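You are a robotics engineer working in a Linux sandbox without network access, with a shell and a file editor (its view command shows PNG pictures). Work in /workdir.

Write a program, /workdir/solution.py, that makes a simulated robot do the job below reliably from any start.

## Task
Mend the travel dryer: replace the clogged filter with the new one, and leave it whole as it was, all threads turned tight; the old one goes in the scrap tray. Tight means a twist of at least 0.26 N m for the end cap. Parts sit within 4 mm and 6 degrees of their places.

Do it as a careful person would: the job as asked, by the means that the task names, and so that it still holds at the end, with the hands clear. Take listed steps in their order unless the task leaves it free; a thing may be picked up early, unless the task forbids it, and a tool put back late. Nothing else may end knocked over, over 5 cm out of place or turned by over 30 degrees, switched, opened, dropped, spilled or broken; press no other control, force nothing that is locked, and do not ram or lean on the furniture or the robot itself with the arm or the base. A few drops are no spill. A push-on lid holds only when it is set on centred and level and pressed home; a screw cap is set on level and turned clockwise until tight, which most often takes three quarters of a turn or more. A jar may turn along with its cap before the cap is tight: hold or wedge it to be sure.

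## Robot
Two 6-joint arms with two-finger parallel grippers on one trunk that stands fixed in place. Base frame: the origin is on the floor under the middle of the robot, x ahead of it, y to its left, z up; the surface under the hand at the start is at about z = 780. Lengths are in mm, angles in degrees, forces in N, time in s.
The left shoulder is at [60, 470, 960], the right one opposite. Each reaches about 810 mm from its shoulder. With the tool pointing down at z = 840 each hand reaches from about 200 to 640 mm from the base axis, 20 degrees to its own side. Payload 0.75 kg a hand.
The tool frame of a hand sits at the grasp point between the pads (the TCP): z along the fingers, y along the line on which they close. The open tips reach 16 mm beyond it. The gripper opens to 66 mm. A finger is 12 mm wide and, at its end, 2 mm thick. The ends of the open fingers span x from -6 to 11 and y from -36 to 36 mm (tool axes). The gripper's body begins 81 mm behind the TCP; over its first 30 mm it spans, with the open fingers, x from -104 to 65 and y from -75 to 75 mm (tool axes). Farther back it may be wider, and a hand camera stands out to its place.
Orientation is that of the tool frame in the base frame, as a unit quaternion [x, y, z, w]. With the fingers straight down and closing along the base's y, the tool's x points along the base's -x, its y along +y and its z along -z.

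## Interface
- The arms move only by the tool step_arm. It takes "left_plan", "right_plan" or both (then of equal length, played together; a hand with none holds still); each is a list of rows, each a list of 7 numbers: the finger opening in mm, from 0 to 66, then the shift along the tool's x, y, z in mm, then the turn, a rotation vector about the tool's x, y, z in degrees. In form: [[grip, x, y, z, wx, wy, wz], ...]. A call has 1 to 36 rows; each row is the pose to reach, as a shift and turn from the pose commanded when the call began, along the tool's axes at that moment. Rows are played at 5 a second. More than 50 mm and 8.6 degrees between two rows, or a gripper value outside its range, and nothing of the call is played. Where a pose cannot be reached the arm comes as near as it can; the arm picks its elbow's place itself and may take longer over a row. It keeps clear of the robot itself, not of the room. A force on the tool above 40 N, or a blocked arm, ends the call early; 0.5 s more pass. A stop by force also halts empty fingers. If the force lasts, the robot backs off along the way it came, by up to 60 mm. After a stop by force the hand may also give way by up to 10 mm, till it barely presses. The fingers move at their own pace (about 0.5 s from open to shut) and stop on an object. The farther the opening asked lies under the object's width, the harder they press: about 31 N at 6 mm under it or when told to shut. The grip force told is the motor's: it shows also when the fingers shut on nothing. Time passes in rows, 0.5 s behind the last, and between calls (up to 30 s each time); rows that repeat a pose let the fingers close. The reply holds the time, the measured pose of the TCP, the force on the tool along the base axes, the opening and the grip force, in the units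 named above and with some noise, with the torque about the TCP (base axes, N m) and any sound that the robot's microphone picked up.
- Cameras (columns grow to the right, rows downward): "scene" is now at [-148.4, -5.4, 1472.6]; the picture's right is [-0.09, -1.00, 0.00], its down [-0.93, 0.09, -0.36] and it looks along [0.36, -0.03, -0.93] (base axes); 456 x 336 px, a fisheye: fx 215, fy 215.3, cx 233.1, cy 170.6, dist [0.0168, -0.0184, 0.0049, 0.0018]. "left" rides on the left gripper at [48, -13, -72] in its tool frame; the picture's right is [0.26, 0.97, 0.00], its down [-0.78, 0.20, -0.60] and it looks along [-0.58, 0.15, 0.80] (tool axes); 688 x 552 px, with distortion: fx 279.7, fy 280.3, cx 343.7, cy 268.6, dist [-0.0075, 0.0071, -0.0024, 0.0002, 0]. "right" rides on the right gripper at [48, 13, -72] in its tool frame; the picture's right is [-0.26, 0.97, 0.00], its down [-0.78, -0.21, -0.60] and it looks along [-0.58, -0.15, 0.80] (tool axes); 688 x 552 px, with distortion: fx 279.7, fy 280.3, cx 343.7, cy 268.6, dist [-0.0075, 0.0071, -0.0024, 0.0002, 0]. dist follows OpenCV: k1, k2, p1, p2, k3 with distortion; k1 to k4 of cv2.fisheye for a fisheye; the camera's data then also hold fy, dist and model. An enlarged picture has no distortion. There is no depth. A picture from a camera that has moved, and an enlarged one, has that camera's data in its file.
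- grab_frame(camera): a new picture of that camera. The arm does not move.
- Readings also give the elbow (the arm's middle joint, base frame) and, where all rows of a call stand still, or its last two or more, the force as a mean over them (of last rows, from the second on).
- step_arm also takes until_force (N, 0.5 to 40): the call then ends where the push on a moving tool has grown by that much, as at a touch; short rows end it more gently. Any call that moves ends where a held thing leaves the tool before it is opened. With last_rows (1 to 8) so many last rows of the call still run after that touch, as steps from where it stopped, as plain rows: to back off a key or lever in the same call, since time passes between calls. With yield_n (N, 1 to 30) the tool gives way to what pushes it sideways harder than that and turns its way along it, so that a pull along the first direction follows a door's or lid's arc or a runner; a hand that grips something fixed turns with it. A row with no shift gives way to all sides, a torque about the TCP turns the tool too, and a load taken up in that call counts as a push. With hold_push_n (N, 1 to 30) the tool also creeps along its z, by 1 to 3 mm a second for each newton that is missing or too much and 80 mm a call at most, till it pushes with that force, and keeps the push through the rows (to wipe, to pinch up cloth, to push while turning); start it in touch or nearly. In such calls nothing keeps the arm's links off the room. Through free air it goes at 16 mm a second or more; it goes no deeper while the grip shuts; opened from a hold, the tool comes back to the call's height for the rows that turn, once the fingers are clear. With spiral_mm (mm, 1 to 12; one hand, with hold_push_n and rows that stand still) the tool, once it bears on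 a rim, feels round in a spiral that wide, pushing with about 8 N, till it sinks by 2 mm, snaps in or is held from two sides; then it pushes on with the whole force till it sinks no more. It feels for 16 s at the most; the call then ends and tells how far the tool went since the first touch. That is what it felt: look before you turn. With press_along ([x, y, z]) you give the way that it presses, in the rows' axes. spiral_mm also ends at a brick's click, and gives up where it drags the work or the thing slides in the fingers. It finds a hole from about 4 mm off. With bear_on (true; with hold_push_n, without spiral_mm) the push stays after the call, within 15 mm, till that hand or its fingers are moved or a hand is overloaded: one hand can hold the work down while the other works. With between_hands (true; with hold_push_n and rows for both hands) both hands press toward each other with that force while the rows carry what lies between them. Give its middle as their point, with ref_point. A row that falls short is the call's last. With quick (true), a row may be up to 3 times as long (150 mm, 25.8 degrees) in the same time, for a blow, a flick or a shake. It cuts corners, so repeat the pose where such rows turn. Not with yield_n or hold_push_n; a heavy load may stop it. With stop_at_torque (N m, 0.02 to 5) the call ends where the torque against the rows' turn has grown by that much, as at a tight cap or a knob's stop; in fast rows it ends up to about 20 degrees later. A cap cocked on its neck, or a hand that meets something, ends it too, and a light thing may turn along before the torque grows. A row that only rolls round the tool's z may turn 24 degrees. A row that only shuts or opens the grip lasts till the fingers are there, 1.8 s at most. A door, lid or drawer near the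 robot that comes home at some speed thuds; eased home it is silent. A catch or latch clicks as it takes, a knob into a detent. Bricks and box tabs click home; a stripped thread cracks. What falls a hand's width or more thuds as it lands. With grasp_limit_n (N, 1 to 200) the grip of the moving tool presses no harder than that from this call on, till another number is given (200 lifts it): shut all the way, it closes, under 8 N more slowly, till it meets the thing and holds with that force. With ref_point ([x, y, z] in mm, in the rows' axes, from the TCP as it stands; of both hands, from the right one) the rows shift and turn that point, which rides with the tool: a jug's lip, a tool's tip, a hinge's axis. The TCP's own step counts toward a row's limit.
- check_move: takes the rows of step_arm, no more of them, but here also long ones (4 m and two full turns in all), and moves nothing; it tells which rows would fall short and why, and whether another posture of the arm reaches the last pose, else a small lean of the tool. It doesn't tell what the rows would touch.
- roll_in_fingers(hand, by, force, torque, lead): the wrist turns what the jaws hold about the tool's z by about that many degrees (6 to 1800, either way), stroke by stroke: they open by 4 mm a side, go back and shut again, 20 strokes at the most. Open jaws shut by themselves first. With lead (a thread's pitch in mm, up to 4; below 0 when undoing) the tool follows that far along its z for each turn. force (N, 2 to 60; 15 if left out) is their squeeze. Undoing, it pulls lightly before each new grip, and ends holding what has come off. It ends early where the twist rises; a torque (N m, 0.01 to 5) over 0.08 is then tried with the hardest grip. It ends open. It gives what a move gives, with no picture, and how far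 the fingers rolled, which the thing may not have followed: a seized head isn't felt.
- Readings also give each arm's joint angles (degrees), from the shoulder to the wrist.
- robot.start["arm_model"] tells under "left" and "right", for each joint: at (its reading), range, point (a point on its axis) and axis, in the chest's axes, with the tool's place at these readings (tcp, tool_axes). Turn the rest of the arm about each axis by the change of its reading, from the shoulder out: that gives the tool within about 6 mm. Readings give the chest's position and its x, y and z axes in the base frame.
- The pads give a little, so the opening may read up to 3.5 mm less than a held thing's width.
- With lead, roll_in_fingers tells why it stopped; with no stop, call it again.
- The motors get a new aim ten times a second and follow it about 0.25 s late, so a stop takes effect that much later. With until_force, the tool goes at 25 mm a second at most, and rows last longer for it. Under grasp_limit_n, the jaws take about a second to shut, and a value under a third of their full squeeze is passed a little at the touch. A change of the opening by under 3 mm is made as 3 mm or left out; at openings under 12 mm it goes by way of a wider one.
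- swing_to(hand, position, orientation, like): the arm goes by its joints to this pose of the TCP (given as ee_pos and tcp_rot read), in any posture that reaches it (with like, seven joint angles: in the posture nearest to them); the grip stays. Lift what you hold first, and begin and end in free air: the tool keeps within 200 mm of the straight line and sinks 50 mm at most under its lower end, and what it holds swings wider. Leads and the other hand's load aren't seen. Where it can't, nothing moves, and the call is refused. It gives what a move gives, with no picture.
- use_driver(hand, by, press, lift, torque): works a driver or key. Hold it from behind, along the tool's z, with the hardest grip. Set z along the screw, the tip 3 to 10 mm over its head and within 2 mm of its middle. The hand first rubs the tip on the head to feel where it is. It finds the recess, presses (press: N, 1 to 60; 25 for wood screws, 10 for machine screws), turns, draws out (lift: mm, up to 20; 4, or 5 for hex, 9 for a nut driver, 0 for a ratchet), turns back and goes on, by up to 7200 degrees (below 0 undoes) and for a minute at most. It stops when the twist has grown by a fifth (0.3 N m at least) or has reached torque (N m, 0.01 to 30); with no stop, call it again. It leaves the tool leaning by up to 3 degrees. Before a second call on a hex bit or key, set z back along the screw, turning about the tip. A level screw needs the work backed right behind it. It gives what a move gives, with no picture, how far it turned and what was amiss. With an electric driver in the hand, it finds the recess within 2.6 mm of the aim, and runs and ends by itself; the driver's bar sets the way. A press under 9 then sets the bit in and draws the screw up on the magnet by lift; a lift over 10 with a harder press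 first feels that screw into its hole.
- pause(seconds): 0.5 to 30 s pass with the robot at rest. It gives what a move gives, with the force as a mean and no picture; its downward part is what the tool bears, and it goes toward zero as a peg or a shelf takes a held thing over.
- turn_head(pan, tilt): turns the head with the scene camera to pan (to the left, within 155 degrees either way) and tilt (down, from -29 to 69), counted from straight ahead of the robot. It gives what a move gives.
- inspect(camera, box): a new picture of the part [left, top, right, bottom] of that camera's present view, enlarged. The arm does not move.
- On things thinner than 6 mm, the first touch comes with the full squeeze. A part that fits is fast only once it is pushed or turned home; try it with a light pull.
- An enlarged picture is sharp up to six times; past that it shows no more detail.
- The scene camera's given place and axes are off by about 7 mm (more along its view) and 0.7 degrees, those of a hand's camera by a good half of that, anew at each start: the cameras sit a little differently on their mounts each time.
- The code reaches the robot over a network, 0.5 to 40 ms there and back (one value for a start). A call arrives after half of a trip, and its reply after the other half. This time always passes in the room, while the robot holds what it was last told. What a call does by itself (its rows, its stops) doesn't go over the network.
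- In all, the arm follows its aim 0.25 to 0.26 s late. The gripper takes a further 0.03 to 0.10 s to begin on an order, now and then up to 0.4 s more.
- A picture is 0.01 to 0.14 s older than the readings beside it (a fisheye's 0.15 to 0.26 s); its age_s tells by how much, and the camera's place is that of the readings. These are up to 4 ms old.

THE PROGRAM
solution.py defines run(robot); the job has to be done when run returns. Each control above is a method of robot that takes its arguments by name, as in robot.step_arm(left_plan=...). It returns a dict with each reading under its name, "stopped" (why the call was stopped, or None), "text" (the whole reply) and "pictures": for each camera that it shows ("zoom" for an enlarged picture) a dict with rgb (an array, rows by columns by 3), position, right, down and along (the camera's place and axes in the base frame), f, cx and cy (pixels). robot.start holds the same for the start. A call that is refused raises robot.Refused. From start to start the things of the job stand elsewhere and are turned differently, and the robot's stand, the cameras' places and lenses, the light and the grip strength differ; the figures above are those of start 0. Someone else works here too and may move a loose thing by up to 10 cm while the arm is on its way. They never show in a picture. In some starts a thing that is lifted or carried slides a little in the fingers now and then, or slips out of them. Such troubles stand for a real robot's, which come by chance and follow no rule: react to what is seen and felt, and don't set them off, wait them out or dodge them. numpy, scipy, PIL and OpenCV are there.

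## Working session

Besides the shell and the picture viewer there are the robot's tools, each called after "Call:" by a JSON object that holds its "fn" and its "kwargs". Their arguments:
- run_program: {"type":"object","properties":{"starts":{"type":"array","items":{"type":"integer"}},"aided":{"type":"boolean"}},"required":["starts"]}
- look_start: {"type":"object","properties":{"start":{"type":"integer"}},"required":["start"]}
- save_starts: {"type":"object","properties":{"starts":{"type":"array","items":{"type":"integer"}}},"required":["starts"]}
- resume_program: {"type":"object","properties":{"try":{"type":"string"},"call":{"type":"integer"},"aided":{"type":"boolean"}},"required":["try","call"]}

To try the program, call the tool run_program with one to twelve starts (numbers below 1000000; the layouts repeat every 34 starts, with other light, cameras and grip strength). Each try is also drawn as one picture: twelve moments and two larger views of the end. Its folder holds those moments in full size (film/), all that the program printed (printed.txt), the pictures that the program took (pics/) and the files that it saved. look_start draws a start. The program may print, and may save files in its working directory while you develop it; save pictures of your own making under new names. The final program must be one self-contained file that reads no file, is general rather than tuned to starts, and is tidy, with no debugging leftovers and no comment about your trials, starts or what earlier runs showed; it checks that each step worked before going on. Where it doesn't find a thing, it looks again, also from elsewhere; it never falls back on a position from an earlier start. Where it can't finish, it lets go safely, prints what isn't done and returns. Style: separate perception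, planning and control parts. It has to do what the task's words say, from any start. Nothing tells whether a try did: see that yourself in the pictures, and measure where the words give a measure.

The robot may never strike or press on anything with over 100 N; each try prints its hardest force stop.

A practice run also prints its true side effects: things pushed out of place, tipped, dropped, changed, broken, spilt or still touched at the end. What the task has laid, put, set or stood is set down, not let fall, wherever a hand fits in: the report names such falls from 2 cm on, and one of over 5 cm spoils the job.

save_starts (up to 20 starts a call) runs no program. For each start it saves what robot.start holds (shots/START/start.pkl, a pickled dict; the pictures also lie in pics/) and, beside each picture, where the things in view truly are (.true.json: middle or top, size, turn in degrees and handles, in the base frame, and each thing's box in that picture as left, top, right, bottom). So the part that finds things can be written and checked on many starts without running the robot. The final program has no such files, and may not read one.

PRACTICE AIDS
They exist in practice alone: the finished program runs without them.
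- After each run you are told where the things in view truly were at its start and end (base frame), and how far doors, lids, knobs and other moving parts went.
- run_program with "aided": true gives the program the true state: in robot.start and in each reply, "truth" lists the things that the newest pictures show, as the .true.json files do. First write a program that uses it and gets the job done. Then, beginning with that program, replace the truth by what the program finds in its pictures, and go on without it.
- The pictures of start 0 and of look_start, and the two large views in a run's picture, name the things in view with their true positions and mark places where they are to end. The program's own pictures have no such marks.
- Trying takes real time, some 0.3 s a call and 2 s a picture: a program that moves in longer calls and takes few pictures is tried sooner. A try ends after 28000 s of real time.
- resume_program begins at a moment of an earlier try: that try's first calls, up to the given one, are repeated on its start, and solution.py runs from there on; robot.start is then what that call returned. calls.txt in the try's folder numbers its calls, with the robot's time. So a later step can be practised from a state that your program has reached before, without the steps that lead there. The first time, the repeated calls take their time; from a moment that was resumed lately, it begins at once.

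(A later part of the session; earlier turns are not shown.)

```bash
cd /workdir/dev; cat p_arm.py; cat p_plan.py
```

```text
# ======================================================================================================================
# Control
# ======================================================================================================================

OPEN = 66.0


class Trouble(Exception):
    """A step didn't work."""


class Rig:
    """The robot and its latest readings."""

    def __init__(self, robot):
        self.robot, self.readings = robot, robot.start

    def call(self, name, **arguments):
        reply = getattr(self.robot, name)(**arguments)
        if "left_ee_pos" in reply:
            self.readings = reply
        return reply

    def picture(self, camera, middle=None, size=None, frame=None):
        """A new picture; with middle and size (pixels), that part of the frame enlarged."""
        if middle is None:
            return self.call("grab_frame", camera=camera)["pictures"][camera]
        corner = np.clip(middle - size / 2, 0, frame - size)
        return self.call("inspect", camera=camera, box=[int(v) for v in (*corner, *(corner + size))])["pictures"]["zoom"]


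class Arm:
    """One arm with its gripper and camera. Its poses are corrected for the tilt that the readings miss."""

    def __init__(self, rig, side):
        self.rig, self.side = rig, side
        self.opening = OPEN
        self.tilt = np.zeros(3)         # rotation vector, in axes that turn with the arm about its shoulder
        self.camera = None              # the wide view in the tool frame
        self.camera_turn = np.eye(3)
        self.held = None                # the placed shape of what it holds, in the tool frame

    def reading(self, name):
        return np.array(self.rig.readings[f"{self.side}_{name}"], float)

    def correction(self, tcp):
        return turn(turn(UP * bearing(self.side, tcp)) @ self.tilt)

    @property
    def read_pose(self):
        return self.reading("ee_pos"), Rotation.from_quat(self.reading("tcp_rot")).as_matrix()

    @property
    def pose(self):
        tcp, axes = self.read_pose
        return tcp, self.correction(tcp) @ axes

    @property
    def width(self):
        return float(self.reading("grip_width"))

    @property
    def swivel(self):
        tcp, axes = self.pose
        return (np.degrees(np.arctan2(-axes[0, 1], axes[1, 1])) - bearing(self.side, tcp) + 180) % 360 - 180

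    @property
    def carried(self):
        """What it holds, in the base frame."""
        return self.held.moved(*self.pose)

    # Moves

    def play(self, steps, **options):
        """Play steps (shift, rotation vector; along the tool's axes). Returns why they were stopped, or None."""
        rows = [[float(v) for v in (self.opening, *shift, *rotation)] for shift, rotation in steps]
        return self.rig.call("step_arm", **{f"{self.side}_plan": rows}, **options)["stopped"]

    def move(self, tcp, axes, stride=35.0, **options):
        """Go straight to a pose. Each call also takes up what the soft joints have left of the last one."""
        while True:
            start, start_axes = self.read_pose
            shift = start_axes.T @ (tcp - start)
            rotation = turn_vector(start_axes.T @ self.correction(tcp).T @ axes)
            count = int(max(np.linalg.norm(shift) / stride, np.linalg.norm(rotation) / 7.5)) + 1
            shares = np.minimum(np.arange(1, min(count + 1, 36) + 1) / count, 1)
            stopped = self.play([(shift * share, rotation * share) for share in shares], **options)
            if stopped or count <= 36:
                return stopped

    def go(self, tcp, axes, stride=35.0):
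        """Move through free air, leaning the tool where the pose is out of reach."""
        correction = self.correction(tcp)
        stopped = self.move(tcp, correction @ leaned_into_reach(self.side, tcp, correction.T @ axes)[1], stride)
        if stopped:
            raise Trouble(f"the {self.side} arm was stopped: {stopped}")

    def rise(self, height):
        tcp, axes = self.pose
        if tcp[2] < height - 15:
            self.go(np.append(tcp[:2], height), axes, 25)

    def travel(self, tcp, axes):
        """Go up, across and down, so as to arrive from above."""
        start = self.pose[0]
        far = np.linalg.norm((tcp - start)[:2]) > 45
        height = max(tcp[2] + 15, TRAVEL_HEIGHT if far else 0)
        if far:
            self.rise(height)
        if abs(self.swivel) > 55:
            self.spin(self.pose[1][:, 2], self.swivel)
        self.go(np.append(tcp[:2], height), axes, 30)
        self.go(tcp, axes, 25)

    def creep(self, tcp, axes, stride=3.0):
        """Go up or down in short steps, steering sideways: the joints' friction then acts steadily.

        Returns whether it got there.
        """
        way = np.sign(tcp[2] - self.pose[0][2])
        idle = 0
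        while idle < (4 if way < 0 else 10):
            here, here_axes = self.pose
            left = way * (tcp[2] - here[2])
            if left < 0.8:
                return True
            step = min(left + 0.5, stride if left < 12 else 2 * stride)
            self.move(np.append(tcp[:2], here[2] + way * step), turn(0.5 * turn_vector(axes @ here_axes.T)) @ here_axes)
            idle = idle + 1 if way * (self.pose[0][2] - here[2]) < 0.15 * step else 0
        return False

    def touch_down(self, way, force):
        """Go straight down, by this way at most, till something bears this force."""
        tcp, axes = self.pose
        return self.move(tcp - way * UP, axes, 3.0, until_force=force)

    def spin(self, axis, angle, advance=0.0, pace=20.0, **options):
        """Turn about an axis through the pinch point, and advance along it."""
        axis = self.pose[1].T @ axis
        if abs(axis[2]) > np.cos(np.radians(4)):
            axis = np.array([0.0, 0.0, np.sign(axis[2])])
        else:
            pace = min(pace, 8.0)
        count = int(abs(angle) / pace) + 1
        shares = np.minimum(np.arange(1, count + 2) / count, 1)
        return self.play([(PINCH - turn(axis * angle * share) @ PINCH + axis * advance * share, axis * angle * share)
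                          for share in shares], **options)

    def shut(self, squeeze):
        self.opening = 0.0
        self.play([(np.zeros(3), np.zeros(3))] * 3, grasp_limit_n=squeeze)

    def open(self, opening=OPEN):
        self.opening, self.held = opening, None
        self.play([(np.zeros(3), np.zeros(3))] * 2)

    # Sight

    def calibrate(self):
        """Find the camera's true place on the hand from the open fingers. Returns how well they fitted."""
        picture = self.rig.picture(self.side)
        tcp, axes = self.read_pose
        given = picture_axes(picture) @ axes
        self.camera = View(picture, axes.T @ (picture["position"] - tcp), given)
        quality = calibrate_mount(self.camera, self.width)
        self.camera_turn = given.T @ self.camera.axes
        return quality

    def look(self, point, zoom=2.0):
        """A view from the hand, enlarged about a point."""
        tcp, axes = self.pose
        size = self.camera.size
        picture = (self.rig.picture(self.side) if zoom == 1 else
                   self.rig.picture(self.side, self.camera.project(axes.T @ (point - tcp)), size / zoom, size))
        view = View(picture, tcp + axes @ self.camera.position,
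                    picture_axes(picture) @ self.read_pose[1] @ self.camera_turn @ axes.T)
        view.blockers = [Fingers(tcp, axes, self.width)]
        return view

    def learn_tilt(self, upright):
        """Correct the poses by a thing that is known to stand upright. Returns that thing, corrected too."""
        tcp = self.pose[0]
        change = swing(upright.axis, UP)
        self.tilt += turn(UP * -bearing(self.side, tcp)) @ change
        return upright.moved(tcp - turn(change) @ tcp, turn(change))


# ======================================================================================================================
# Planning
# ======================================================================================================================

SHOULDERS = {"left": np.array([60.0, 470.0, 960.0]), "right": np.array([60.0, -470.0, 960.0])}
HAND_LENGTH = 200.0                     # from the wrist to the TCP
ARM_SPAN = (250.0, 599.0)               # usable distances from the shoulder to the wrist
PINCH = np.array([0.0, 0.0, 9.0])       # tool point that goes on a gripped part's axis
TRAVEL_HEIGHT = TABLE + 235
HAND_BOXES = np.array([[[-14, -50, -25], [15, 50, 16]], [[-24, -65, -66], [21, 65, -25]],
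                       [[-25, -77, -111], [25, 77, -66]], [[-110, -30, -135], [0, 30, -65]],
                       [[25, -28, -95], [65, 28, -58]], [[-35, -35, -235], [35, 35, -111]]], float)


def bearing(side, point):
    offset = np.asarray(point)[:2] - SHOULDERS[side][:2]
    return np.degrees(np.arctan2(offset[1], offset[0]))


@dataclass(frozen=True)
class Stance:
    """How a hand stands over a place: leaning outward, and swivelled from the line through its shoulder."""
    side: str
    lean: float
    swivel: float = 0.0

    def axes(self, point, axis=UP):
        heading = bearing(self.side, point) + self.swivel
        return turn(swing(UP, axis)) @ turn(UP * heading) @ turn([0, -self.lean, 0]) @ np.diag([-1.0, 1.0, -1.0])

    def pose(self, point, axis=UP):
        """The tool pose that pinches at this point."""
        axes = self.axes(point, axis)
        return point - axes @ PINCH, axes

    def vantage(self, point):
        """A pose above this point, from which the camera sees it aslant."""
        tcp, axes = self.pose(point + 60 * UP)
        return tcp + axes[:, 0] * max(30 - 1.5 * self.lean, 0), axes


def in_reach(side, tcp, axes, spare=0.0):
    span = np.linalg.norm(tcp - HAND_LENGTH * axes[:, 2] - SHOULDERS[side])
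    return ARM_SPAN[0] <= span <= ARM_SPAN[1] - spare


def leaned_into_reach(side, tcp, axes):
    """The pose, leaned outward as far as the arm needs to get there."""
    across = turn(UP * bearing(side, tcp)) @ [0, -1.0, 0]
    options = [turn(across * lean) @ axes for lean in range(0, 42, 3)]
    return tcp, next((option for option in options if in_reach(side, tcp, option, 6)), axes)


def dryer_obstacle(dryer, handle):
    """Balls (x, y, z, radius) that enclose the dryer and the stand's post."""
    foot = np.append(dryer.origin[:2], 0.0)
    return np.array([[*(foot + UP * z), 30] for z in np.arange(TABLE + 20, BODY_TOP + 20, 15)]
                    + [[*(foot + UP * HANDLE_HEIGHT + handle * out), 18] for out in range(30, 145, 10)]
                    + [[*(foot + UP * z + handle * 105), 15] for z in np.arange(TABLE + 15, HANDLE_HEIGHT, 15)])


def clearance(tcp, axes, balls):
    """Least gap between the balls and the hand on its way straight down to this pose."""
    local = (balls[:, None, :3] - tcp - np.outer(range(0, 120, 20), UP)) @ axes
    outside = np.maximum(HAND_BOXES[:, 0] - local[:, :, None], local[:, :, None] - HAND_BOXES[:, 1])
    return (np.linalg.norm(np.maximum(outside, 0), axis=-1).min(axis=(1, 2)) - balls[:, 3]).min()


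def rated_stance(side, lean, point, balls):
    """The best stance with this lean at a point on the dryer or near the table, and its merit; None if there is none."""
    if point[2] > BODY_TOP - 20:
        stance = Stance(side, lean)
        return (0.0, stance) if in_reach(side, *stance.pose(point + 40 * UP), 10) else None
    options = []
    for swivel in range(-120, 121, 15):
        stance = Stance(side, lean, swivel)
        pose = stance.pose(point)
        gap = clearance(*pose, balls) if in_reach(side, *pose, 4) else 0.0
        if gap > 12:
            options.append((min(gap - 40, 0) - 0.1 * abs(swivel), stance))
    return max(options, key=lambda option: option[0], default=None)


def plan_carry(source, target, balls):
    """The stance in which to take a part at one point so that it can be set upright at another, or None."""
    options = []
    for side in SHOULDERS:
        for lean in range(0, 41, 5):
            take, put = (rated_stance(side, lean, point, balls) for point in (source, target))
            if take and put:
                options.append((take[0] + put[0] - 0.4 * abs(lean - 20), take[1]))
    return max(options, key=lambda option: option[0], default=(0, None))[1]


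def plan_strokes(point, tilts):
    """The stance for turning the cap at this point, and how far the hand can swivel to either side of it."""
    for lean, sweep in ((0, 150), (10, 60), (15, 60), (20, 55), (25, 50), (30, 45), (35, 40), (40, 30)):
        for side in sorted(SHOULDERS, key=lambda side: np.linalg.norm(point - SHOULDERS[side])):
            poses = [Stance(side, lean, swivel).pose(point + 8 * UP) for swivel in (-sweep, sweep)]
            if all(in_reach(side, tcp, tilts[side].T @ axes) for tcp, axes in poses):
                return Stance(side, lean), sweep
    return None


def parking_spots(top, dryer, taken):
    """Bare places on the table, best first: roomy, near the dryer and near the robot."""
    room, xy = free_room(top)[::5, ::5].ravel(), top.xy[::5, ::5].reshape(-1, 2)
    for place in taken:
        room = np.minimum(room, np.linalg.norm(xy - place[:2], axis=1) - 45)
    merit = np.minimum(room, 70) - 0.1 * np.abs(np.linalg.norm(xy - dryer.origin[:2], axis=1) - 220) - 0.15 * xy[:, 0]
    return [np.append(xy[i], TABLE) for i in np.argsort(-merit) if room[i] > 42]
```

```bash
cd /workdir/dev; cat p_head.py p_view.py p_finger.py p_round.py
```

```text
from dataclasses import dataclass

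import cv2
import numpy as np
from scipy.spatial.transform import Rotation

UP = np.array([0.0, 0.0, 1.0])


def unit(v):
    return np.asarray(v, float) / np.linalg.norm(v)


def turn(vector):
    """Rotation matrix of a rotation vector in degrees."""
    return Rotation.from_rotvec(np.asarray(vector, float), degrees=True).as_matrix()


def turn_vector(matrix):
    return Rotation.from_matrix(matrix).as_rotvec(degrees=True)


def swing(a, b):
    """Rotation vector (degrees) of the shortest turn from direction a to direction b."""
    normal = np.cross(a, b)
    sine = np.linalg.norm(normal)
    return normal * np.degrees(np.arctan2(sine, np.dot(a, b))) / max(sine, 1e-12)


def angle_between(a, b):
    return float(np.linalg.norm(swing(a, b)))


def frame_about(axis):
    """Rotation matrix whose third column is the axis."""
    x = unit(np.cross(np.eye(3)[np.argmin(np.abs(axis))], axis))
    return np.column_stack([x, np.cross(axis, x), axis])


class View:
    """A picture with its camera model, placed in the base frame or in a tool frame."""

    def __init__(self, picture, position=None, axes=None):
        self.rgb = np.asarray(picture["rgb"], np.float32)
        self.position = np.array(picture["position"] if position is None else position, float)
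        self.axes = picture_axes(picture) if axes is None else axes
        self.focal = np.array([picture["f"], picture.get("fy", picture["f"])], float)
        self.centre = np.array([picture["cx"], picture["cy"]], float)
        self.dist = picture.get("dist")
        self.fisheye = picture.get("model") == "fisheye"
        self.size = np.array(self.rgb.shape[1::-1])
        self.blockers = []
        self.smooth = cv2.GaussianBlur(self.rgb, (0, 0), 0.8)
        self.grey = self.smooth.mean(axis=2)
        self.red = self.smooth[..., 0] - self.smooth[..., 1]

    def project(self, points):
        local = (np.asarray(points, float) - self.position) @ self.axes.T
        xy, depth = local[..., :2], local[..., 2:]
        radius = np.maximum(np.linalg.norm(xy, axis=-1, keepdims=True), 1e-9)
        if self.fisheye:
            theta = np.arctan2(radius, depth)
            xy = xy / radius * theta * np.polyval([*self.dist[::-1], 1], theta ** 2)
        else:
            xy = xy / np.maximum(depth, 1.0)
            if self.dist is not None:
                k1, k2, p1, p2 = self.dist[:4]
                x, y = xy[..., :1], xy[..., 1:]
                r2 = np.minimum(x * x + y * y, 4.0)
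                xy = xy * (1 + k1 * r2 + k2 * r2 * r2) + np.concatenate(
                    [2 * p1 * x * y + p2 * (r2 + 2 * x * x), p1 * (r2 + 2 * y * y) + 2 * p2 * x * y], -1)
        return self.centre + self.focal * xy

    def rays(self, pixels):
        """Unit directions through pixels."""
        xy = ((np.asarray(pixels, float) - self.centre) / self.focal).reshape(-1, 1, 2)
        if self.dist is not None:
            undistort = cv2.fisheye.undistortPoints if self.fisheye else cv2.undistortPoints
            xy = undistort(xy, np.eye(3), np.asarray(self.dist, float))
        rays = np.column_stack([xy.reshape(-1, 2), np.ones(len(xy))]) @ self.axes
        return (rays / np.linalg.norm(rays, axis=1, keepdims=True)).reshape(np.shape(pixels)[:-1] + (3,))

    def contains(self, pixels, margin=3):
        return np.all((pixels > margin) & (pixels < self.size - 1 - margin), axis=-1)

    def normals(self, points, tangents, outwards):
        """Pixels of edge points, and the edges' unit normals there, pointing to the outward side."""
        pixels = self.project(points)
        along = self.project(points + 0.05 * tangents) - pixels
        normals = np.column_stack([-along[:, 1], along[:, 0]])
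        normals /= np.maximum(np.linalg.norm(normals, axis=1, keepdims=True), 1e-9)
        side = np.sum(normals * (self.project(points + 0.05 * outwards) - pixels), axis=1)
        return pixels, normals * np.where(side < 0, -1.0, 1.0)[:, None]

    def jacobian(self, points, normals, pivot):
        """How far the points move along the normals (pixels) per mm of shift and per degree about the pivot."""
        pixels = self.project(points)
        shift = np.column_stack([np.sum((self.project(points + step) - pixels) * normals, axis=1) * 100
                                 for step in np.eye(3) * 0.01])
        return np.hstack([shift, np.cross(points - pivot, shift) * np.pi / 180])


def picture_axes(picture):
    return Rotation.from_matrix([picture["right"], picture["down"], picture["along"]]).as_matrix()


def sample(image, pixels):
    """Bilinear values of an image at an array of pixels."""
    grid = np.asarray(pixels, np.float32).reshape(len(pixels), -1, 2)
    values = cv2.remap(image, grid, None, cv2.INTER_LINEAR, borderMode=cv2.BORDER_REPLICATE)
    return values.reshape(np.shape(pixels)[:-1] + image.shape[2:])


# What changes across an edge, seen from inside outward.
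ANY, DARK_INSIDE, RED_INSIDE, RED_OUTSIDE = range(4)


def edge_response(cue, grey_step, red_step):
    signed = (cue == DARK_INSIDE) * grey_step + (1.0 * (cue == RED_OUTSIDE) - (cue == RED_INSIDE)) * red_step
    return signed + (cue == ANY) * np.sqrt(grey_step ** 2 + 0.5 * red_step ** 2)


def find_edges(view, pixels, normals, cues, reach):
    """Offset along each normal to the best matching edge within reach, and that edge's contrast."""
    offsets = np.arange(-reach - 2.0, reach + 2.01, 0.5)
    tangents = np.column_stack([-normals[:, 1], normals[:, 0]])
    grid = (pixels[:, None, None] + offsets[None, :, None, None] * normals[:, None, None]
            + np.array([-2.0, -1.0, 0.0, 1.0, 2.0])[None, None, :, None] * tangents[:, None, None])
    grey, red = (sample(image, grid).mean(axis=2) for image in (view.grey, view.red))
    response = edge_response(cues[:, None], grey[:, 4:] - grey[:, :-4], red[:, 4:] - red[:, :-4])
    offsets, level = offsets[2:-2], grey[:, 2:-2] + 25
    middle = response[:, 1:-1]
    peak = (middle >= response[:, :-2]) & (middle > response[:, 2:])
    merit = np.sqrt(np.clip(middle / level[:, 1:-1], 0, 0.4)) * np.exp(-0.5 * (offsets[1:-1] / reach) ** 2) * peak
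    rows, best = np.arange(len(pixels)), merit.argmax(axis=1) + 1
    before, at, after = (response[rows, best + k] for k in (-1, 0, 1))
    fraction = np.clip(0.5 * (after - before) / np.maximum(2 * at - before - after, 1e-6), -0.5, 0.5)
    contrast = np.where(merit.max(axis=1) > 0, at / level[rows, best], 0.0)
    return offsets[best] + 0.5 * fraction, contrast


def robust_step(jacobian, offsets, weights, scale, prior_weight, prior_pull):
    """Gauss-Newton step that discounts offsets beyond the scale, with a diagonal prior."""
    step = np.zeros(jacobian.shape[1])
    for _ in range(4):
        w = weights / (1 + ((offsets - jacobian @ step) / scale) ** 2) ** 2 / max(scale, 1.0) ** 2
        step = np.linalg.solve(jacobian.T @ (jacobian * w[:, None]) + np.diag(prior_weight),
                               jacobian.T @ (w * offsets) + prior_weight * prior_pull)
    return step


# Outline of the finger on the tool's +y side, with y counted from its pad: start, end, outward direction.
FINGER_EDGES = [((8.89, 3.17, 14.92), (16.64, 19.02, -22.74), (1, 0, 0)),
                ((9.62, -0.06, 15.92), (-0.91, -0.06, 15.96), (0, -1, 0.3)),
                ((-0.91, -0.06, 15.96), (-22.23, 5.88, -42.74), (-1, -1, 0))]
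FINGER_HULL = np.array([[11, -0.5, 17], [-2, -0.5, 17], [11, 4, 17], [-2, 4, 17],
                        [21, 0, -40], [21, 32, -40], [-24, 4, -45], [-24, 25, -45]], float)
TIP_REACH = 16.0


def finger_points(local, opening, side):
    return (np.asarray(local, float) + [0, opening / 2, 0]) * [1, side, 1]


def finger_outline(opening):
    points, tangents, outwards = [], [], []
    for side in (-1, 1):
        for (start, end, outward), fractions in zip(FINGER_EDGES, (
                np.linspace(0.04, 0.9, 24), np.linspace(0.2, 0.85, 10), np.linspace(0.04, 0.9, 24))):
            start, end = finger_points(start, opening, side), finger_points(end, opening, side)
            points.append(start + np.outer(fractions, end - start))
            tangents.append(np.tile(unit(end - start), (len(fractions), 1)))
            outwards.append(np.tile(np.multiply(outward, [1, side, 1]), (len(fractions), 1)))
    return np.vstack(points), np.vstack(tangents), np.vstack(outwards)


def calibrate_mount(view, opening):
    """Move a tool-frame view till the open fingers' outline fits. Returns the share of it that was matched."""
    points, tangents, outwards = finger_outline(opening)
    given_position, given_axes = view.position.copy(), view.axes.copy()
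    normals = view.normals(points, tangents, outwards)[1]
    shade = cv2.GaussianBlur(np.log(view.grey + 10), (0, 0), view.focal[0] / 140)
    across, along = np.arange(-9, 9.1, 1.0), np.arange(-14, 14.1, 3.5)
    shifts = np.stack(np.meshgrid(across, across, along), -1).reshape(-1, 3) @ view.axes
    pixels = view.project(points[None] - shifts[:, None])
    gap = normals * view.focal[0] / 95
    contrast = np.clip(sample(shade, pixels + gap) - sample(shade, pixels - gap), -0.3, 0.6)
    view.position = given_position + shifts[np.argmax((contrast * view.contains(pixels)).sum(axis=1))]
    cues = np.full(len(points), DARK_INSIDE)
    for reach in (10, 8, 6, 4, 3, 2, 2):
        pixels, normals = view.normals(points, tangents, outwards)
        offsets, contrast = find_edges(view, pixels, normals, cues, reach)
        seen = view.contains(pixels) & (contrast > 0.08)
        pull = np.r_[given_position - view.position, turn_vector(given_axes.T @ view.axes)]
        step = robust_step(-view.jacobian(points, normals, view.position), offsets, seen * 1.0, reach / 3,
                           np.array([0.02, 0.02, 0.02, 1.5, 1.5, 1.5]), pull)
        view.position = view.position + step[:3]
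        view.axes = view.axes @ turn(step[3:]).T
    return float(np.mean((seen & (np.abs(offsets) < 1.0))[view.contains(pixels)]))


class Fingers:
    """A hand's fingers, as something that hides things from its camera."""

    def __init__(self, tcp, axes, opening):
        self.tcp, self.axes, self.opening = tcp, axes, opening

    def hides(self, points, view):
        pixels = view.project(points)
        hidden = np.zeros(len(points), bool)
        for side in (-1, 1):
            corners = view.project(self.tcp + finger_points(FINGER_HULL, self.opening, side) @ self.axes.T)
            hull = cv2.convexHull(corners.astype(np.float32))
            for i in np.flatnonzero(side * (points - self.tcp) @ self.axes[:, 1] > self.opening / 2 - 1.0):
                hidden[i] |= cv2.pointPolygonTest(hull, tuple(map(float, pixels[i])), True) > -4
        return hidden

class Shape:
    """A body of revolution about z.

    rims: circles (radius, z, cue); walls: conical outlines (r0, z0, r1, z1, cue);
    solids: tubes (bore radius, r0, z0, r1, z1) that hide what lies behind them.
    """

    def __init__(self, rims=(), walls=(), solids=()):
        self.rims, self.walls, self.solids = list(rims), list(walls), list(solids)

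    def raised(self, dz):
        return Shape([(r, z + dz, cue) for r, z, cue in self.rims],
                     [(r0, z0 + dz, r1, z1 + dz, cue) for r0, z0, r1, z1, cue in self.walls],
                     [(bore, r0, z0 + dz, r1, z1 + dz) for bore, r0, z0, r1, z1 in self.solids])

    def __add__(self, other):
        return Shape(self.rims + other.rims, self.walls + other.walls, self.solids + other.solids)

    def hides(self, points, eye):
        """Which lines of sight from the eye to the points (own frame) cross a solid."""
        sight = eye - points
        rise = np.where(np.abs(sight[:, 2]) < 1e-6, 1e-6, sight[:, 2])
        nearest = -np.sum(points[:, :2] * sight[:, :2], axis=1) / np.maximum(np.sum(sight[:, :2] ** 2, axis=1), 1e-9)
        hidden = np.zeros(len(points), bool)
        for bore, r0, z0, r1, z1 in self.solids:
            ends = np.clip([(z0 + 0.05 - points[:, 2]) / rise, (z1 - 0.05 - points[:, 2]) / rise], 0, 1)
            first, last = ends.min(axis=0), ends.max(axis=0)
            probes = points + np.array([first, last, np.clip(nearest, first, last)])[..., None] * sight
            radii = np.hypot(probes[..., 0], probes[..., 1])
            inside = radii < np.interp(probes[..., 2], [z0, z1], [r0, r1]) - 0.05
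            hidden |= (last > first) & inside.any(axis=0) & (radii.max(axis=0) > bore + 0.05)
        return hidden

    def outline(self, eye):
        """Edge points seen from the eye (own frame), with tangents, outward directions and cues."""
        bearing, distance = np.arctan2(eye[1], eye[0]), max(np.hypot(eye[0], eye[1]), 1e-6)
        pieces = []
        for radius, z, cue in self.rims:
            phi = bearing + np.linspace(0, 2 * np.pi, int(radius * 2.5) + 12, endpoint=False)
            radial = np.column_stack([np.cos(phi), np.sin(phi), 0 * phi])
            pieces.append((radial * radius + UP * z, np.cross(UP, radial), radial, cue))
        for r0, z0, r1, z1, cue in self.walls:
            t = np.tile(np.linspace(0.15, 0.85, int(abs(z1 - z0) / 2.5) + 1), 2)
            radius, z, slope = r0 + t * (r1 - r0), z0 + t * (z1 - z0), (r1 - r0) / (z1 - z0)
            cosine = (radius + slope * (eye[2] - z)) / distance
            phi = bearing + np.arccos(np.clip(cosine, -1, 1)) * np.repeat([-1, 1], len(t) // 2)
            radial = np.column_stack([np.cos(phi), np.sin(phi), 0 * phi])
            keep = np.abs(cosine) < 0.95
            pieces.append(((radial * radius[:, None] + np.outer(z, UP))[keep], (radial * slope + UP)[keep],
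                           radial[keep], cue))
        points, tangents, outwards = (np.vstack([piece[k] for piece in pieces]) for k in range(3))
        cues = np.concatenate([np.full(len(piece[0]), piece[3]) for piece in pieces])
        seen = ~self.hides(points, eye)
        return points[seen], tangents[seen], outwards[seen], cues[seen]


class Placed:
    """A shape at a place: its origin, its axis, and how well a picture bore it out (0 to 1)."""

    def __init__(self, shape, origin, axis, quality=0.0):
        self.shape, self.origin, self.axis = shape, np.array(origin, float), unit(axis)
        self.quality = quality

    def at(self, height):
        return self.origin + height * self.axis

    def moved(self, shift, axes):
        return Placed(self.shape, shift + axes @ self.origin, axes @ self.axis, self.quality)

    def relative_to(self, tcp, axes):
        return self.moved(-axes.T @ tcp, axes.T)

    def hides(self, points, view):
        frame = frame_about(self.axis)
        return self.shape.hides((points - self.origin) @ frame, (view.position - self.origin) @ frame)

    def edges(self, view):
        frame = frame_about(self.axis)
        points, tangents, outwards, cues = self.shape.outline((view.position - self.origin) @ frame)
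        points = points @ frame.T + self.origin
        pixels, normals = view.normals(points, tangents @ frame.T, outwards @ frame.T)
        keep = view.contains(pixels)
        for blocker in view.blockers:
            keep &= ~blocker.hides(points, view)
        return points[keep], pixels[keep], normals[keep], cues[keep]


def refine(view, start, prior, shift_sigma, tilt_sigma, reaches):
    """Pull a placed shape onto the picture's edges."""
    fit = Placed(start.shape, start.origin, start.axis)
    stiffness = np.r_[np.full(3, 1 / shift_sigma ** 2), np.full(3, 1 / tilt_sigma ** 2)]
    for reach in reaches:
        points, pixels, normals, cues = fit.edges(view)
        if len(points) < 20:
            fit.quality = 0.0
            return fit
        offsets, contrast = find_edges(view, pixels, normals, cues, reach)
        weights = np.clip((contrast - 0.02) / 0.06, 0, 1)
        fit.quality = float(np.mean(weights * np.exp(-0.5 * (offsets / 0.9) ** 2)))
        pull = np.r_[prior.origin - fit.origin, swing(fit.axis, prior.axis)]
        step = robust_step(view.jacobian(points, normals, fit.origin), offsets, weights, reach / 2, stiffness, pull)
        fit.origin, fit.axis = fit.origin + step[:3], turn(step[3:]) @ fit.axis
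    return fit


def likely_places(view, guess, radius, depth, count):
    """The placings within radius (across the picture) and depth (along the sight) whose outline meets most edges."""
    sight = guess.origin - view.position
    distance = np.linalg.norm(sight)
    shrink = max(1.0, 0.8 * view.focal[0] / distance)
    shifts = np.arange(-int(radius), int(radius) + 1.0)
    grey, red = (cv2.GaussianBlur(cv2.resize(image, None, fx=1 / shrink, fy=1 / shrink, interpolation=cv2.INTER_AREA),
                                  (0, 0), 0.8) for image in (view.grey, view.red))
    slopes = np.pad([cv2.Sobel(image, cv2.CV_32F, *order) / 4 / (grey + 25)
                     for image in (grey, red) for order in ((1, 0), (0, 1))], ((0, 0), (1, 1), (1, 1)))
    found = []
    for further in np.linspace(-depth, depth, 2 * int(depth / distance / 0.045) + 3):
        trial = Placed(guess.shape, guess.origin + sight / distance * further, guess.axis)
        points, pixels, normals, cues = trial.edges(view)
        scales = view.focal[0] / ((points - view.position) @ view.axes[2])
        score = np.zeros((len(shifts), len(shifts)), np.float32)
        for pixel, scale, (nx, ny), cue in zip(pixels, scales, normals, cues):
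            columns, rows = ((pixel[:, None] + scale * shifts + 0.5) / shrink + 1).astype(int)
            gx, gy, rx, ry = slopes.take(rows, axis=1, mode="clip").take(columns, axis=2, mode="clip")
            across = edge_response(cue, gx * nx + gy * ny, rx * nx + ry * ny)
            score += np.clip(across - 0.5 * np.abs(gx * ny - gy * nx), -0.03, 0.12)
        score = cv2.GaussianBlur(score, (0, 0), 0.7) / max(len(pixels), 30)
        peaks = np.argwhere(score == cv2.dilate(score, np.ones((7, 7))))
        for row, column in peaks[np.argsort(-score[tuple(peaks.T)])[:count]]:
            origin = trial.origin + shifts[[column, row]] @ view.axes[:2]
            found.append((score[row, column], Placed(guess.shape, origin, guess.axis)))
    return [placed for _, placed in sorted(found, key=lambda item: -item[0])[:count]]


def locate(view, guess, radius, depth, tilt_sigma, count=5):
    """Best fit of a shape within radius (sideways) and depth (along the view) of a guess."""
    def best_from(starts, reaches):
        fits = [refine(view, start, guess, max(radius, depth), tilt_sigma, reaches) for start in starts]
        return max(fits, key=lambda fit: fit.quality)

    best = best_from([guess] + likely_places(view, guess, radius, depth, count), (9, 7, 5, 4, 3, 2, 2))
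    sight = unit(best.origin - view.position)
    up = unit(best.axis - sight * (best.axis @ sight))
    for _ in range(3):
        # Rims that lie close together are easily mistaken for each other, so try the neighbouring places too.
        before = best.quality
        nudges = [0 * up, 2 * up, -2 * up, 4 * sight + up, 4 * sight - up, -4 * sight + up, -4 * sight - up]
        best = best_from([Placed(best.shape, best.origin + nudge, best.axis) for nudge in nudges], (6, 4, 3, 2, 2))
        if best.quality < before + 0.03:
            break
    return best
```

```bash
cd /workdir/dev; cat p_shapes.py p_scene.py x_dev.py y1.py mk.sh sh.sh ov.py t7.py
```

```text
# The dryer's shapes count z from the top of its body, the loose parts' from their undersides.
BODY = Shape(rims=[(28.4, -0.5, RED_INSIDE), (28.9, -4.1, RED_INSIDE), (29.1, -6.5, RED_OUTSIDE),
                   (22.3, -92.3, RED_INSIDE)],
             walls=[(28.8, -50, 28.8, -8, RED_INSIDE), (28.1, -65, 29.0, -53, RED_INSIDE),
                    (26.0, -80, 28.3, -65, RED_INSIDE)],
             solids=[(0, 28.3, -50, 28.3, -0.6), (0, 27.8, -65, 28.4, -50), (0, 25.7, -80, 27.8, -65),
                     (0, 22.2, -92.3, 25.7, -80)])
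SPIGOT = Shape(rims=[(12.3, 0, RED_OUTSIDE)], walls=[(12.6, 1, 12.6, 20, RED_OUTSIDE)], solids=[(0, 12.1, 0, 12.1, 21)])
THREAD = Shape(rims=[(8.95, 31.5, ANY), (10.4, 29.4, ANY)], solids=[(0, 9.9, 21, 9.9, 29.4), (0, 9.9, 29.4, 8.85, 31.5)])
FILTER_SHAPE = Shape(rims=[(22.85, 21.3, ANY), (13.1, 21.3, ANY), (22.95, 0, ANY), (13.05, 0, ANY)],
                     walls=[(23.05, 1, 23.05, 21, ANY)], solids=[(13.2, 22.75, 0, 22.75, 21.3)])
COVER_SHAPE = Shape(rims=[(25.55, 24.1, ANY), (12.0, 24.1, ANY), (12.0, 22.1, ANY), (26.4, 0, ANY)],
                    walls=[(26.45, 1, 26.45, 21, ANY)], solids=[(12.1, 25.45, 22.1, 25.45, 24.1), (24, 26.2, 0, 26.2, 22.1)])
CAP_SHAPE = Shape(rims=[(27.4, 13.9, ANY), (28.6, 1.3, DARK_INSIDE)], walls=[(28.65, 1.5, 28.65, 12, DARK_INSIDE)],
                  solids=[(0, 28.4, 1.3, 28.4, 12), (0, 28.4, 12, 27.3, 13.9)])

TABLE = 780.0
BODY_TOP = TABLE + 140
THREAD_TOP = 31.5
HANDLE_HEIGHT = TABLE + 105
TRAY_FLOOR = TABLE + 4
TRAY_SIZE = np.array([130.0, 110.0])
TRAY_HUES, DRYER_HUES = (-0.1, 0.115), (0.115, 0.3)


@dataclass(frozen=True)
class Part:
    name: str
    shape: Shape
    width: float        # between the pads
    height: float
    pinch: float        # height at which it is gripped
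    seat: float         # of its underside over the body's top, when fitted
    tone: tuple         # least and greatest brightness of its top, the table's being 1
    squeeze: float


CAP = Part("end cap", CAP_SHAPE, 55.7, 14.0, 10.0, 24.0, (0.0, 0.55), 25)
COVER = Part("mesh cover", COVER_SHAPE, 52.2, 24.1, 16.0, 0.0, (0.4, 1.5), 15)
OLD_FILTER = Part("clogged filter", FILTER_SHAPE, 44.5, 21.3, 15.0, 0.0, (0.0, 0.62), 15)
NEW_FILTER = Part("new filter", FILTER_SHAPE, 44.5, 21.3, 15.0, 0.0, (0.62, 2.0), 15)


def dryer_shape(fitted):
    """The dryer with these parts on it, innermost first."""
    shape = BODY + SPIGOT + THREAD
    for part in fitted:
        shape += part.shape.raised(part.seat)
    return shape


class TopView:
    """Pictures resampled onto level planes, in colours relative to the table top's."""

    STEP = 2.0

    def __init__(self, views, low, high):
        self.views = views
        self.xy = np.stack(np.meshgrid(*(np.arange(a, b, self.STEP) for a, b in zip(low, high)), indexing="ij"), -1)
        self.white = np.ones(3)
        colours = self.colours(TABLE).reshape(-1, 3)
        colours = colours[(colours.min(axis=1) > 0.7 * colours.max(axis=1))]
        self.white = np.median(colours[colours[:, 1] >= np.percentile(colours[:, 1], 50)], axis=0)

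    def colours(self, z):
        points = np.dstack([self.xy, np.full(self.xy.shape[:2], z)])
        total, weight = 0.0, 1e-6
        for view in self.views:
            pixels = view.project(points)
            share = np.clip(np.minimum(pixels, view.size - 1 - pixels).min(axis=-1, keepdims=True), 0, 20)
            total, weight = total + share * sample(view.smooth, pixels), weight + share
        return (total / weight / self.white).astype(np.float32)

    def painted(self, z, hues):
        """Where the colour is a strong red within these hues (0 is red, 1 yellow)."""
        red, green, blue = np.moveaxis(self.colours(z), -1, 0)
        hue = (green - blue) / np.maximum(red - blue, 0.02)
        return (red - green > 0.16 * (red + green + 0.08)) & (hue > hues[0]) & (hue < hues[1])

    def disc(self, radius):
        span = np.arange(-int(radius / self.STEP), int(radius / self.STEP) + 1) * self.STEP
        return (np.hypot(span[:, None], span) <= radius).astype(np.uint8)

    def mean_within(self, image, radius):
        disc = self.disc(radius)
        return cv2.filter2D(image.astype(np.float32), -1, disc / disc.sum(), borderType=cv2.BORDER_CONSTANT)

    def value(self, image, xy):
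        return sample(image.astype(np.float32), ((np.asarray(xy) - self.xy[0, 0]) / self.STEP)[..., ::-1])

    def peaks(self, score, count):
        cells = np.argwhere(score == cv2.dilate(score, self.disc(12)))
        return [self.xy[tuple(cell)] for cell in cells[np.argsort(-score[tuple(cells.T)])[:count]]]

    def best_view(self, point):
        return min(self.views, key=lambda view: np.abs(view.project(point) / view.size - 0.5).max())


def find_dryer(top, fitted):
    """The dryer's body as a placed shape, or None."""
    upright = np.prod([top.mean_within(top.painted(BODY_TOP - depth, DRYER_HUES), 18) for depth in (55, 80, 100)], axis=0)
    fits = []
    for xy in top.peaks(cv2.GaussianBlur(upright, (0, 0), 2), 3):
        guess = Placed(dryer_shape(fitted), [*xy, BODY_TOP], UP)
        fits.append(onto_level(top.best_view(guess.origin), guess, 25))
    best = max(fits, key=lambda fit: fit.quality)
    return best if best.quality > 0.3 else None


def onto_level(view, guess, radius):
    """Fit a far, upright thing, and take its distance from the known height at which it stands."""
    fit = locate(view, guess, radius, 8, 0.5, count=3)
    sight = fit.origin - view.position
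    fit.origin = view.position + sight * (guess.origin[2] - view.position[2]) / sight[2]
    return fit


def find_handle(top, dryer):
    """Level direction in which the dryer's handle stands out."""
    angles = np.radians(np.arange(0, 360, 3))
    directions = np.column_stack([np.cos(angles), np.sin(angles)])
    along = dryer.origin[:2] + directions[:, None] * np.arange(50, 140, 4)[:, None]
    orange = top.value(top.mean_within(top.painted(HANDLE_HEIGHT, DRYER_HUES), 14), along)
    return np.append(directions[orange.mean(axis=1).argmax()], 0.0)


def find_tray(top):
    """Middle of the red tray's floor, or None."""
    red = cv2.morphologyEx(top.painted(TABLE + 20, TRAY_HUES).astype(np.uint8), cv2.MORPH_OPEN, top.disc(4))
    count, labels, stats, _ = cv2.connectedComponentsWithStats(cv2.morphologyEx(red, cv2.MORPH_CLOSE, top.disc(12)))
    for label in 1 + np.argsort(-stats[1:, cv2.CC_STAT_AREA])[:3]:
        middle, size, _ = cv2.minAreaRect(top.xy[labels == label].astype(np.float32))
        if np.all(np.abs(np.sort(size)[::-1] - TRAY_SIZE) < 28):
            return np.array([*middle, TRAY_FLOOR])
    return None


def ring_score(top, part):
    """How well the edges round each place follow the circles of the part's top."""
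    shade = np.log(top.colours(TABLE + part.height + 4) + 0.15)
    gx, gy = (cv2.Sobel(shade, cv2.CV_32F, *order) / 8 for order in ((0, 1), (1, 0)))
    strength = (gx * gx + gy * gy).sum(axis=2) + 0.03 ** 2
    fields = (gx * gx - gy * gy).sum(axis=2) / strength, 2 * (gx * gy).sum(axis=2) / strength
    x, y = np.meshgrid(*[np.arange(-17, 18) * top.STEP] * 2, indexing="ij")
    radii = [radius for radius, z, _ in part.shape.rims if z > part.height - 1]
    rings = sum(np.exp(-0.5 * ((np.hypot(x, y) - radius) / 1.3) ** 2) for radius in radii)
    angle = 2 * np.arctan2(y, x)
    return sum(cv2.filter2D(field, -1, rings * wave / rings.sum()) for field, wave in zip(fields, (np.cos(angle), np.sin(angle))))


def find_part(top, part):
    """The part, standing upright on or just over the table, or None."""
    tone = top.colours(TABLE + part.height + 4).mean(axis=2)
    angles = np.linspace(0, 2 * np.pi, 16, endpoint=False)
    face = 18 * np.column_stack([np.cos(angles), np.sin(angles)])
    fits = [onto_level(top.best_view([*xy, TABLE]), Placed(part.shape, [*xy, TABLE + 4], UP), 6)
            for xy in top.peaks(ring_score(top, part), 6)
            if part.tone[0] <= np.median(top.value(tone, xy + face)) <= part.tone[1]]
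    return max((fit for fit in fits if fit.quality > 0.35), key=lambda fit: fit.quality, default=None)


def free_room(top):
    """For each place, the distance to the nearest spot that isn't seen to be bare table."""
    colours = cv2.GaussianBlur(top.colours(TABLE), (0, 0), 0.8)
    grey = colours.mean(axis=2)
    shade = np.log(colours + 0.05)
    edge = np.hypot(cv2.Sobel(shade, cv2.CV_32F, 1, 0), cv2.Sobel(shade, cv2.CV_32F, 0, 1)).max(axis=2) / 8
    bare = (grey > 0.5) & (np.ptp(colours, axis=2) < 0.12 * grey) & (edge < 0.06)
    return cv2.distanceTransform(np.pad(bare, 1).astype(np.uint8), cv2.DIST_L2, 5)[1:-1, 1:-1] * top.STEP


# ---- dev hooks
import pickle, functools, os, traceback, inspect as _inspect
np.set_printoptions(precision=1, suppress=True, linewidth=220)
_LOG = []; _T = {}; _N = [0]; _OUT = open('dev.txt', 'w'); _DEPTH = [0]; _JOB = [None]
def _p(*a): print('%3d' % _N[0] + ' ' * _DEPTH[0], *a, file=_OUT, flush=True)
_call = Rig.call
def _c(self, name, **kw):
    r = _call(self, name, **kw); _N[0] += 1
    for t in r.get('truth', []) or []:
        if 'centre' in t: _T[t['name']] = t
    extra = [l for l in r.get('text', '').split('\n') if l.strip() and not l.startswith(('left_', 'right_', 'chest', 'head', 'time_s', 'left joints', 'right joints'))] if name == 'step_arm' else []
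    if extra: _p('!', *extra)
    if name in ('inspect', 'grab_frame'):
        for pic in r['pictures'].values(): _LOG.append(dict(n=_N[0], cam=kw['camera'], pic=pic, read={k: v for k, v in self.readings.items() if k not in ('pictures', 'text', 'truth')}, truth=dict(_T), fits=[]))
    return r
Rig.call = _c
def _dump(f): return dict(rims=f.shape.rims, walls=f.shape.walls, solids=f.shape.solids, origin=f.origin.copy(), axis=f.axis.copy(), q=f.quality)
_locate = locate
def locate(view, guess, *a, **k):
    f = _locate(view, guess, *a, **k); who = _inspect.stack()[1].function
    if view.blockers:
        _LOG[-1]['view'] = (view.position, view.axes)
        _LOG[-1]['fits'].append(dict(who=who, guess=_dump(guess), fit=_dump(f), args=a, blockers=[_dump(b) if isinstance(b, Placed) else (b.tcp, b.axes, b.opening) for b in view.blockers]))
        arm = _JOB[0].arms[_LOG[-1]['cam']]; t = f.relative_to(*arm.pose)
        _p('#%d' % (len(_LOG) - 1), who, 'q%.2f' % f.quality, f.origin, 'd', f.origin - guess.origin, 'tilt', swing(UP, f.axis)[:2], 'tool', t.origin, swing(-UP, t.axis)[:2])
    return f
def _state(arm):
    r = arm.rig.readings; s = arm.side
    return '%s t%.0f' % (s[0], r['time_s']), arm.pose[0], 'F', r[s + '_wrist_force'], 'M', r[s + '_moment'], 'w', r[s + '_grip_width'], r[s + '_grip_force'], 'sw%.0f' % arm.swivel
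def _wrap(cls, name, before=None, after=None):
    fn = getattr(cls, name, None)
    if fn is None: return
    @functools.wraps(fn)
    def w(self, *a, **k):
        if before: before(self, name, a)
        _DEPTH[0] += 1
        try: r = fn(self, *a, **k)
        except Trouble as e: _p('RAISED', name, repr(e)); raise
        finally: _DEPTH[0] -= 1
        if after: after(self, name, a, r)
        return r
    setattr(cls, name, w)
def _short(x): return x.name if isinstance(x, Part) else x.side if isinstance(x, Arm) else x.origin if isinstance(x, Placed) else x
def _truth():
    return ' '.join('%s%s/%s/%s' % (k, [int(v) for v in _T[n]['centre']], int(_T[n]['yaw']), _T[n].get('tilt')) for k, n in (('cap', 'end cap'), ('cov', 'mesh cover'), ('old', 'clogged filter'), ('new', 'new filter'), ('dry', 'cordless travel dryer')) if n in _T).replace(', ', ',')
for _n in [n for n, f in vars(Job).items() if callable(f) and not n.startswith(('_', 'see_', 'holding_pose', 'twist', 'whereabouts', 'use', 'withdraw', 'realign', 'grip'))]:
    _wrap(Job, _n, lambda s, n, a: _p('>', n, *[_short(x) for x in a]), lambda s, n, a, r: _p('<', n, _short(r) if r is not None and not isinstance(r, tuple) else '', _truth() if n in ('lift', 'set_down', 'put_on', 'fit', 'screw_on') else ''))
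_wrap(Arm, 'creep', None, lambda s, n, a, r: _p('creep', r, 'err', s.pose[0] - a[0], '%.1f' % np.linalg.norm(turn_vector(a[1] @ s.pose[1].T)), *_state(s)))
for _n in ('spin', 'touch_down', 'shut'): _wrap(Arm, _n, None, lambda s, n, a, r: _p(n, *[round(float(x), 1) for x in a if np.isscalar(x)], *_state(s), _truth()[:28] if n == 'shut' else ''))
_wrap(Arm, 'calibrate', None, lambda s, n, a, r: _p('calib %.2f' % r, s.camera.position))
_wrap(Arm, 'learn_tilt', None, lambda s, n, a, r: _p('tilt', s.tilt))
_init = Job.__init__
def _i(self, robot): _JOB[0] = self; _init(self, robot)
Job.__init__ = _i
_run = run
def run(robot):
    try: _run(robot)
    except Exception: _p(traceback.format_exc()); print(traceback.format_exc()[-300:])
    finally: pickle.dump(_LOG, open('log.pkl', 'wb'))
def _resume(robot, fitted, dryer, tilt, cams):
    """rebuild a Job for resume_program: cams = log.pkl of the original run"""
    j = Job(robot); j.fitted = fitted; j.dryer = Placed(BODY, dryer, UP); j.handle = np.array([0, -1., 0])
    for s, a in j.arms.items():
        pos, tv = cams[s]; pic = dict(rgb=np.zeros((552, 688, 3)), position=pos, f=279.7, fy=280.3, cx=343.7, cy=268.6, dist=[-0.0075, 0.0071, -0.0024, 0.0002, 0])
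        k = 1 if s == 'left' else -1
        a.camera = View(pic, pos, Rotation.from_matrix([[.26 * k, .97, 0], [-.78, .2 * k, -.6], [-.58, .15 * k, .8]]).as_matrix()); a.camera_turn = turn(tv); a.tilt = np.array(tilt, float)
        a.opening = 0.0 if a.reading('grip_force') > 3 else OPEN
    return j
def _run(robot):
    j = _resume(robot, [NEW_FILTER, COVER], [320.5, 78.7, 920.8], [-.1, -2.2, 0], dict(left=([53.4, -9.8, -71.9], [.03, -.09, .11]), right=([51.1, 10.7, -71.2], [-.27, .1, -.2])))
    a = j.arms['left']; a.held = Placed(CAP.shape, [-.7, 0, 17.7], -UP)
    for k in range(8):
        a.spin(UP, 19); v = a.look(a.carried.origin)
        try: j.see_held(a, CAP, v)
        except Trouble as e: _p(e)
        _p(_truth())
#!/bin/bash
# mk.sh [extra files]: final build without arguments; "x_dev.py" adds the logging hooks
cd /workdir/dev; cat p_head.py p_view.py p_finger.py p_round.py p_shapes.py p_scene.py p_plan.py p_arm.py p_job.py "$@" > ../solution.py; python3 -m pyflakes ../solution.py 2>/dev/null; python3 -m py_compile ../solution.py
#!/bin/bash
# sh.sh RUN [from,to] [width]: compact dev.txt
sed -n "${2:-1,\$}p" /workdir/runs/$1/dev.txt | grep -v '^ *[0-9]* *[<>] \(reach\|lift\|take\|strokes\)\|tilt \[[^]]*\]$\|^ *File\|^ *[~^]*$' | sed 's/ M \[[^,]*,[^,]*,/ Mz/; s/  */ /g; s/; the commanded pose.*//; s/the force on the tool changed by as much as was asked/touch/' | cut -c1-${3:-170}
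"""ov.py RUNDIR scale cols idx... : overlays of logged fits -> /tmp/v.png"""
exec(open('/workdir/dev/tl.py').read())
def undump(d): return Placed(Shape(d['rims'],d['walls'],d['solids']),d['origin'],d['axis'],d['q'])
def logview(e):
    return View(e['pic'],*e['view']) if 'view' in e else View(e['pic'])
def blockers(f): return [undump(b) if isinstance(b,dict) else Fingers(*b) for b in f['blockers']]
def draw(e,s,txt=''):
    v=logview(e);im=overlay(v,[],s=s,txt=txt+' '+' '.join('%s %.2f'%(f['who'][4:],f['fit']['q']) for f in e['fits']))
    for f in e['fits']:
        v.blockers=blockers(f);P,u,n,c=undump(f['fit']).edges(v)
        if not len(P): continue
        o,ct=find_edges(v,u,n,c,2)
        for x,oo,cc in zip(u,o,ct): cv2.circle(im,tuple(np.round(((x+.5)*s-.5)*16).astype(int)),12,(0,255,0) if abs(oo)<1 and cc>.04 else (255,0,255),-1,cv2.LINE_AA,4)
    return im
def load(r): return pickle.load(open(glob.glob(f'/workdir/runs/{r}/log.pkl')[0],'rb'))
if __name__=='__main__' and len(sys.argv)>3:
    ims=[];L=load(sys.argv[1])
    for a in sys.argv[4:]:
        if ':' in a: r,a=a.split(':');L=load(r)
        ims.append(draw(L[int(a)],float(sys.argv[2]),a))
    mont(ims,int(sys.argv[3]))
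exec(open('/workdir/dev/tl.py').read());exec(open('/workdir/dev/p_plan.py').read());exec(open('/workdir/dev/truth.py').read())
for s in range(34):
    T=truth(s)
    if s<12 and s!=3: T.update(pickle.load(open(f'runs/012_start{s}/log.pkl','rb'))[-1]['truth'])
    c=np.r_[T['end cap']['centre'][:2],920.];a=np.radians(T['end cap']['yaw']);d=Placed(BODY,c,UP);B=dryer_obstacle(d,np.array([np.cos(a),np.sin(a),0]))
    f=lambda st:st and '%s%d/%d'%(st.side[0],st.lean,st.swivel)
    n=np.r_[T['new filter']['centre'][:2],803.];sn=plan_carry(n,c+15*UP,B);ps=plan_strokes(c+34*UP,dict(left=np.eye(3),right=np.eye(3)))
    o=''
    if 'scrap tray' in T:
        t=np.r_[T['scrap tray']['centre'][:2],799.];so=plan_carry(c+15*UP,t,B);o='old None'
        if so: r=rated_stance(so.side,so.lean,t,B)[1];o='old %s gap %d'%(f(r),clearance(*r.pose(t),B))
    print(s,'cap',f(ps[0]),ps[1],'new',f(sn),'gap %d'%clearance(*sn.pose(n),B),o,end=' | ' if s%2==0 else '\n')
```

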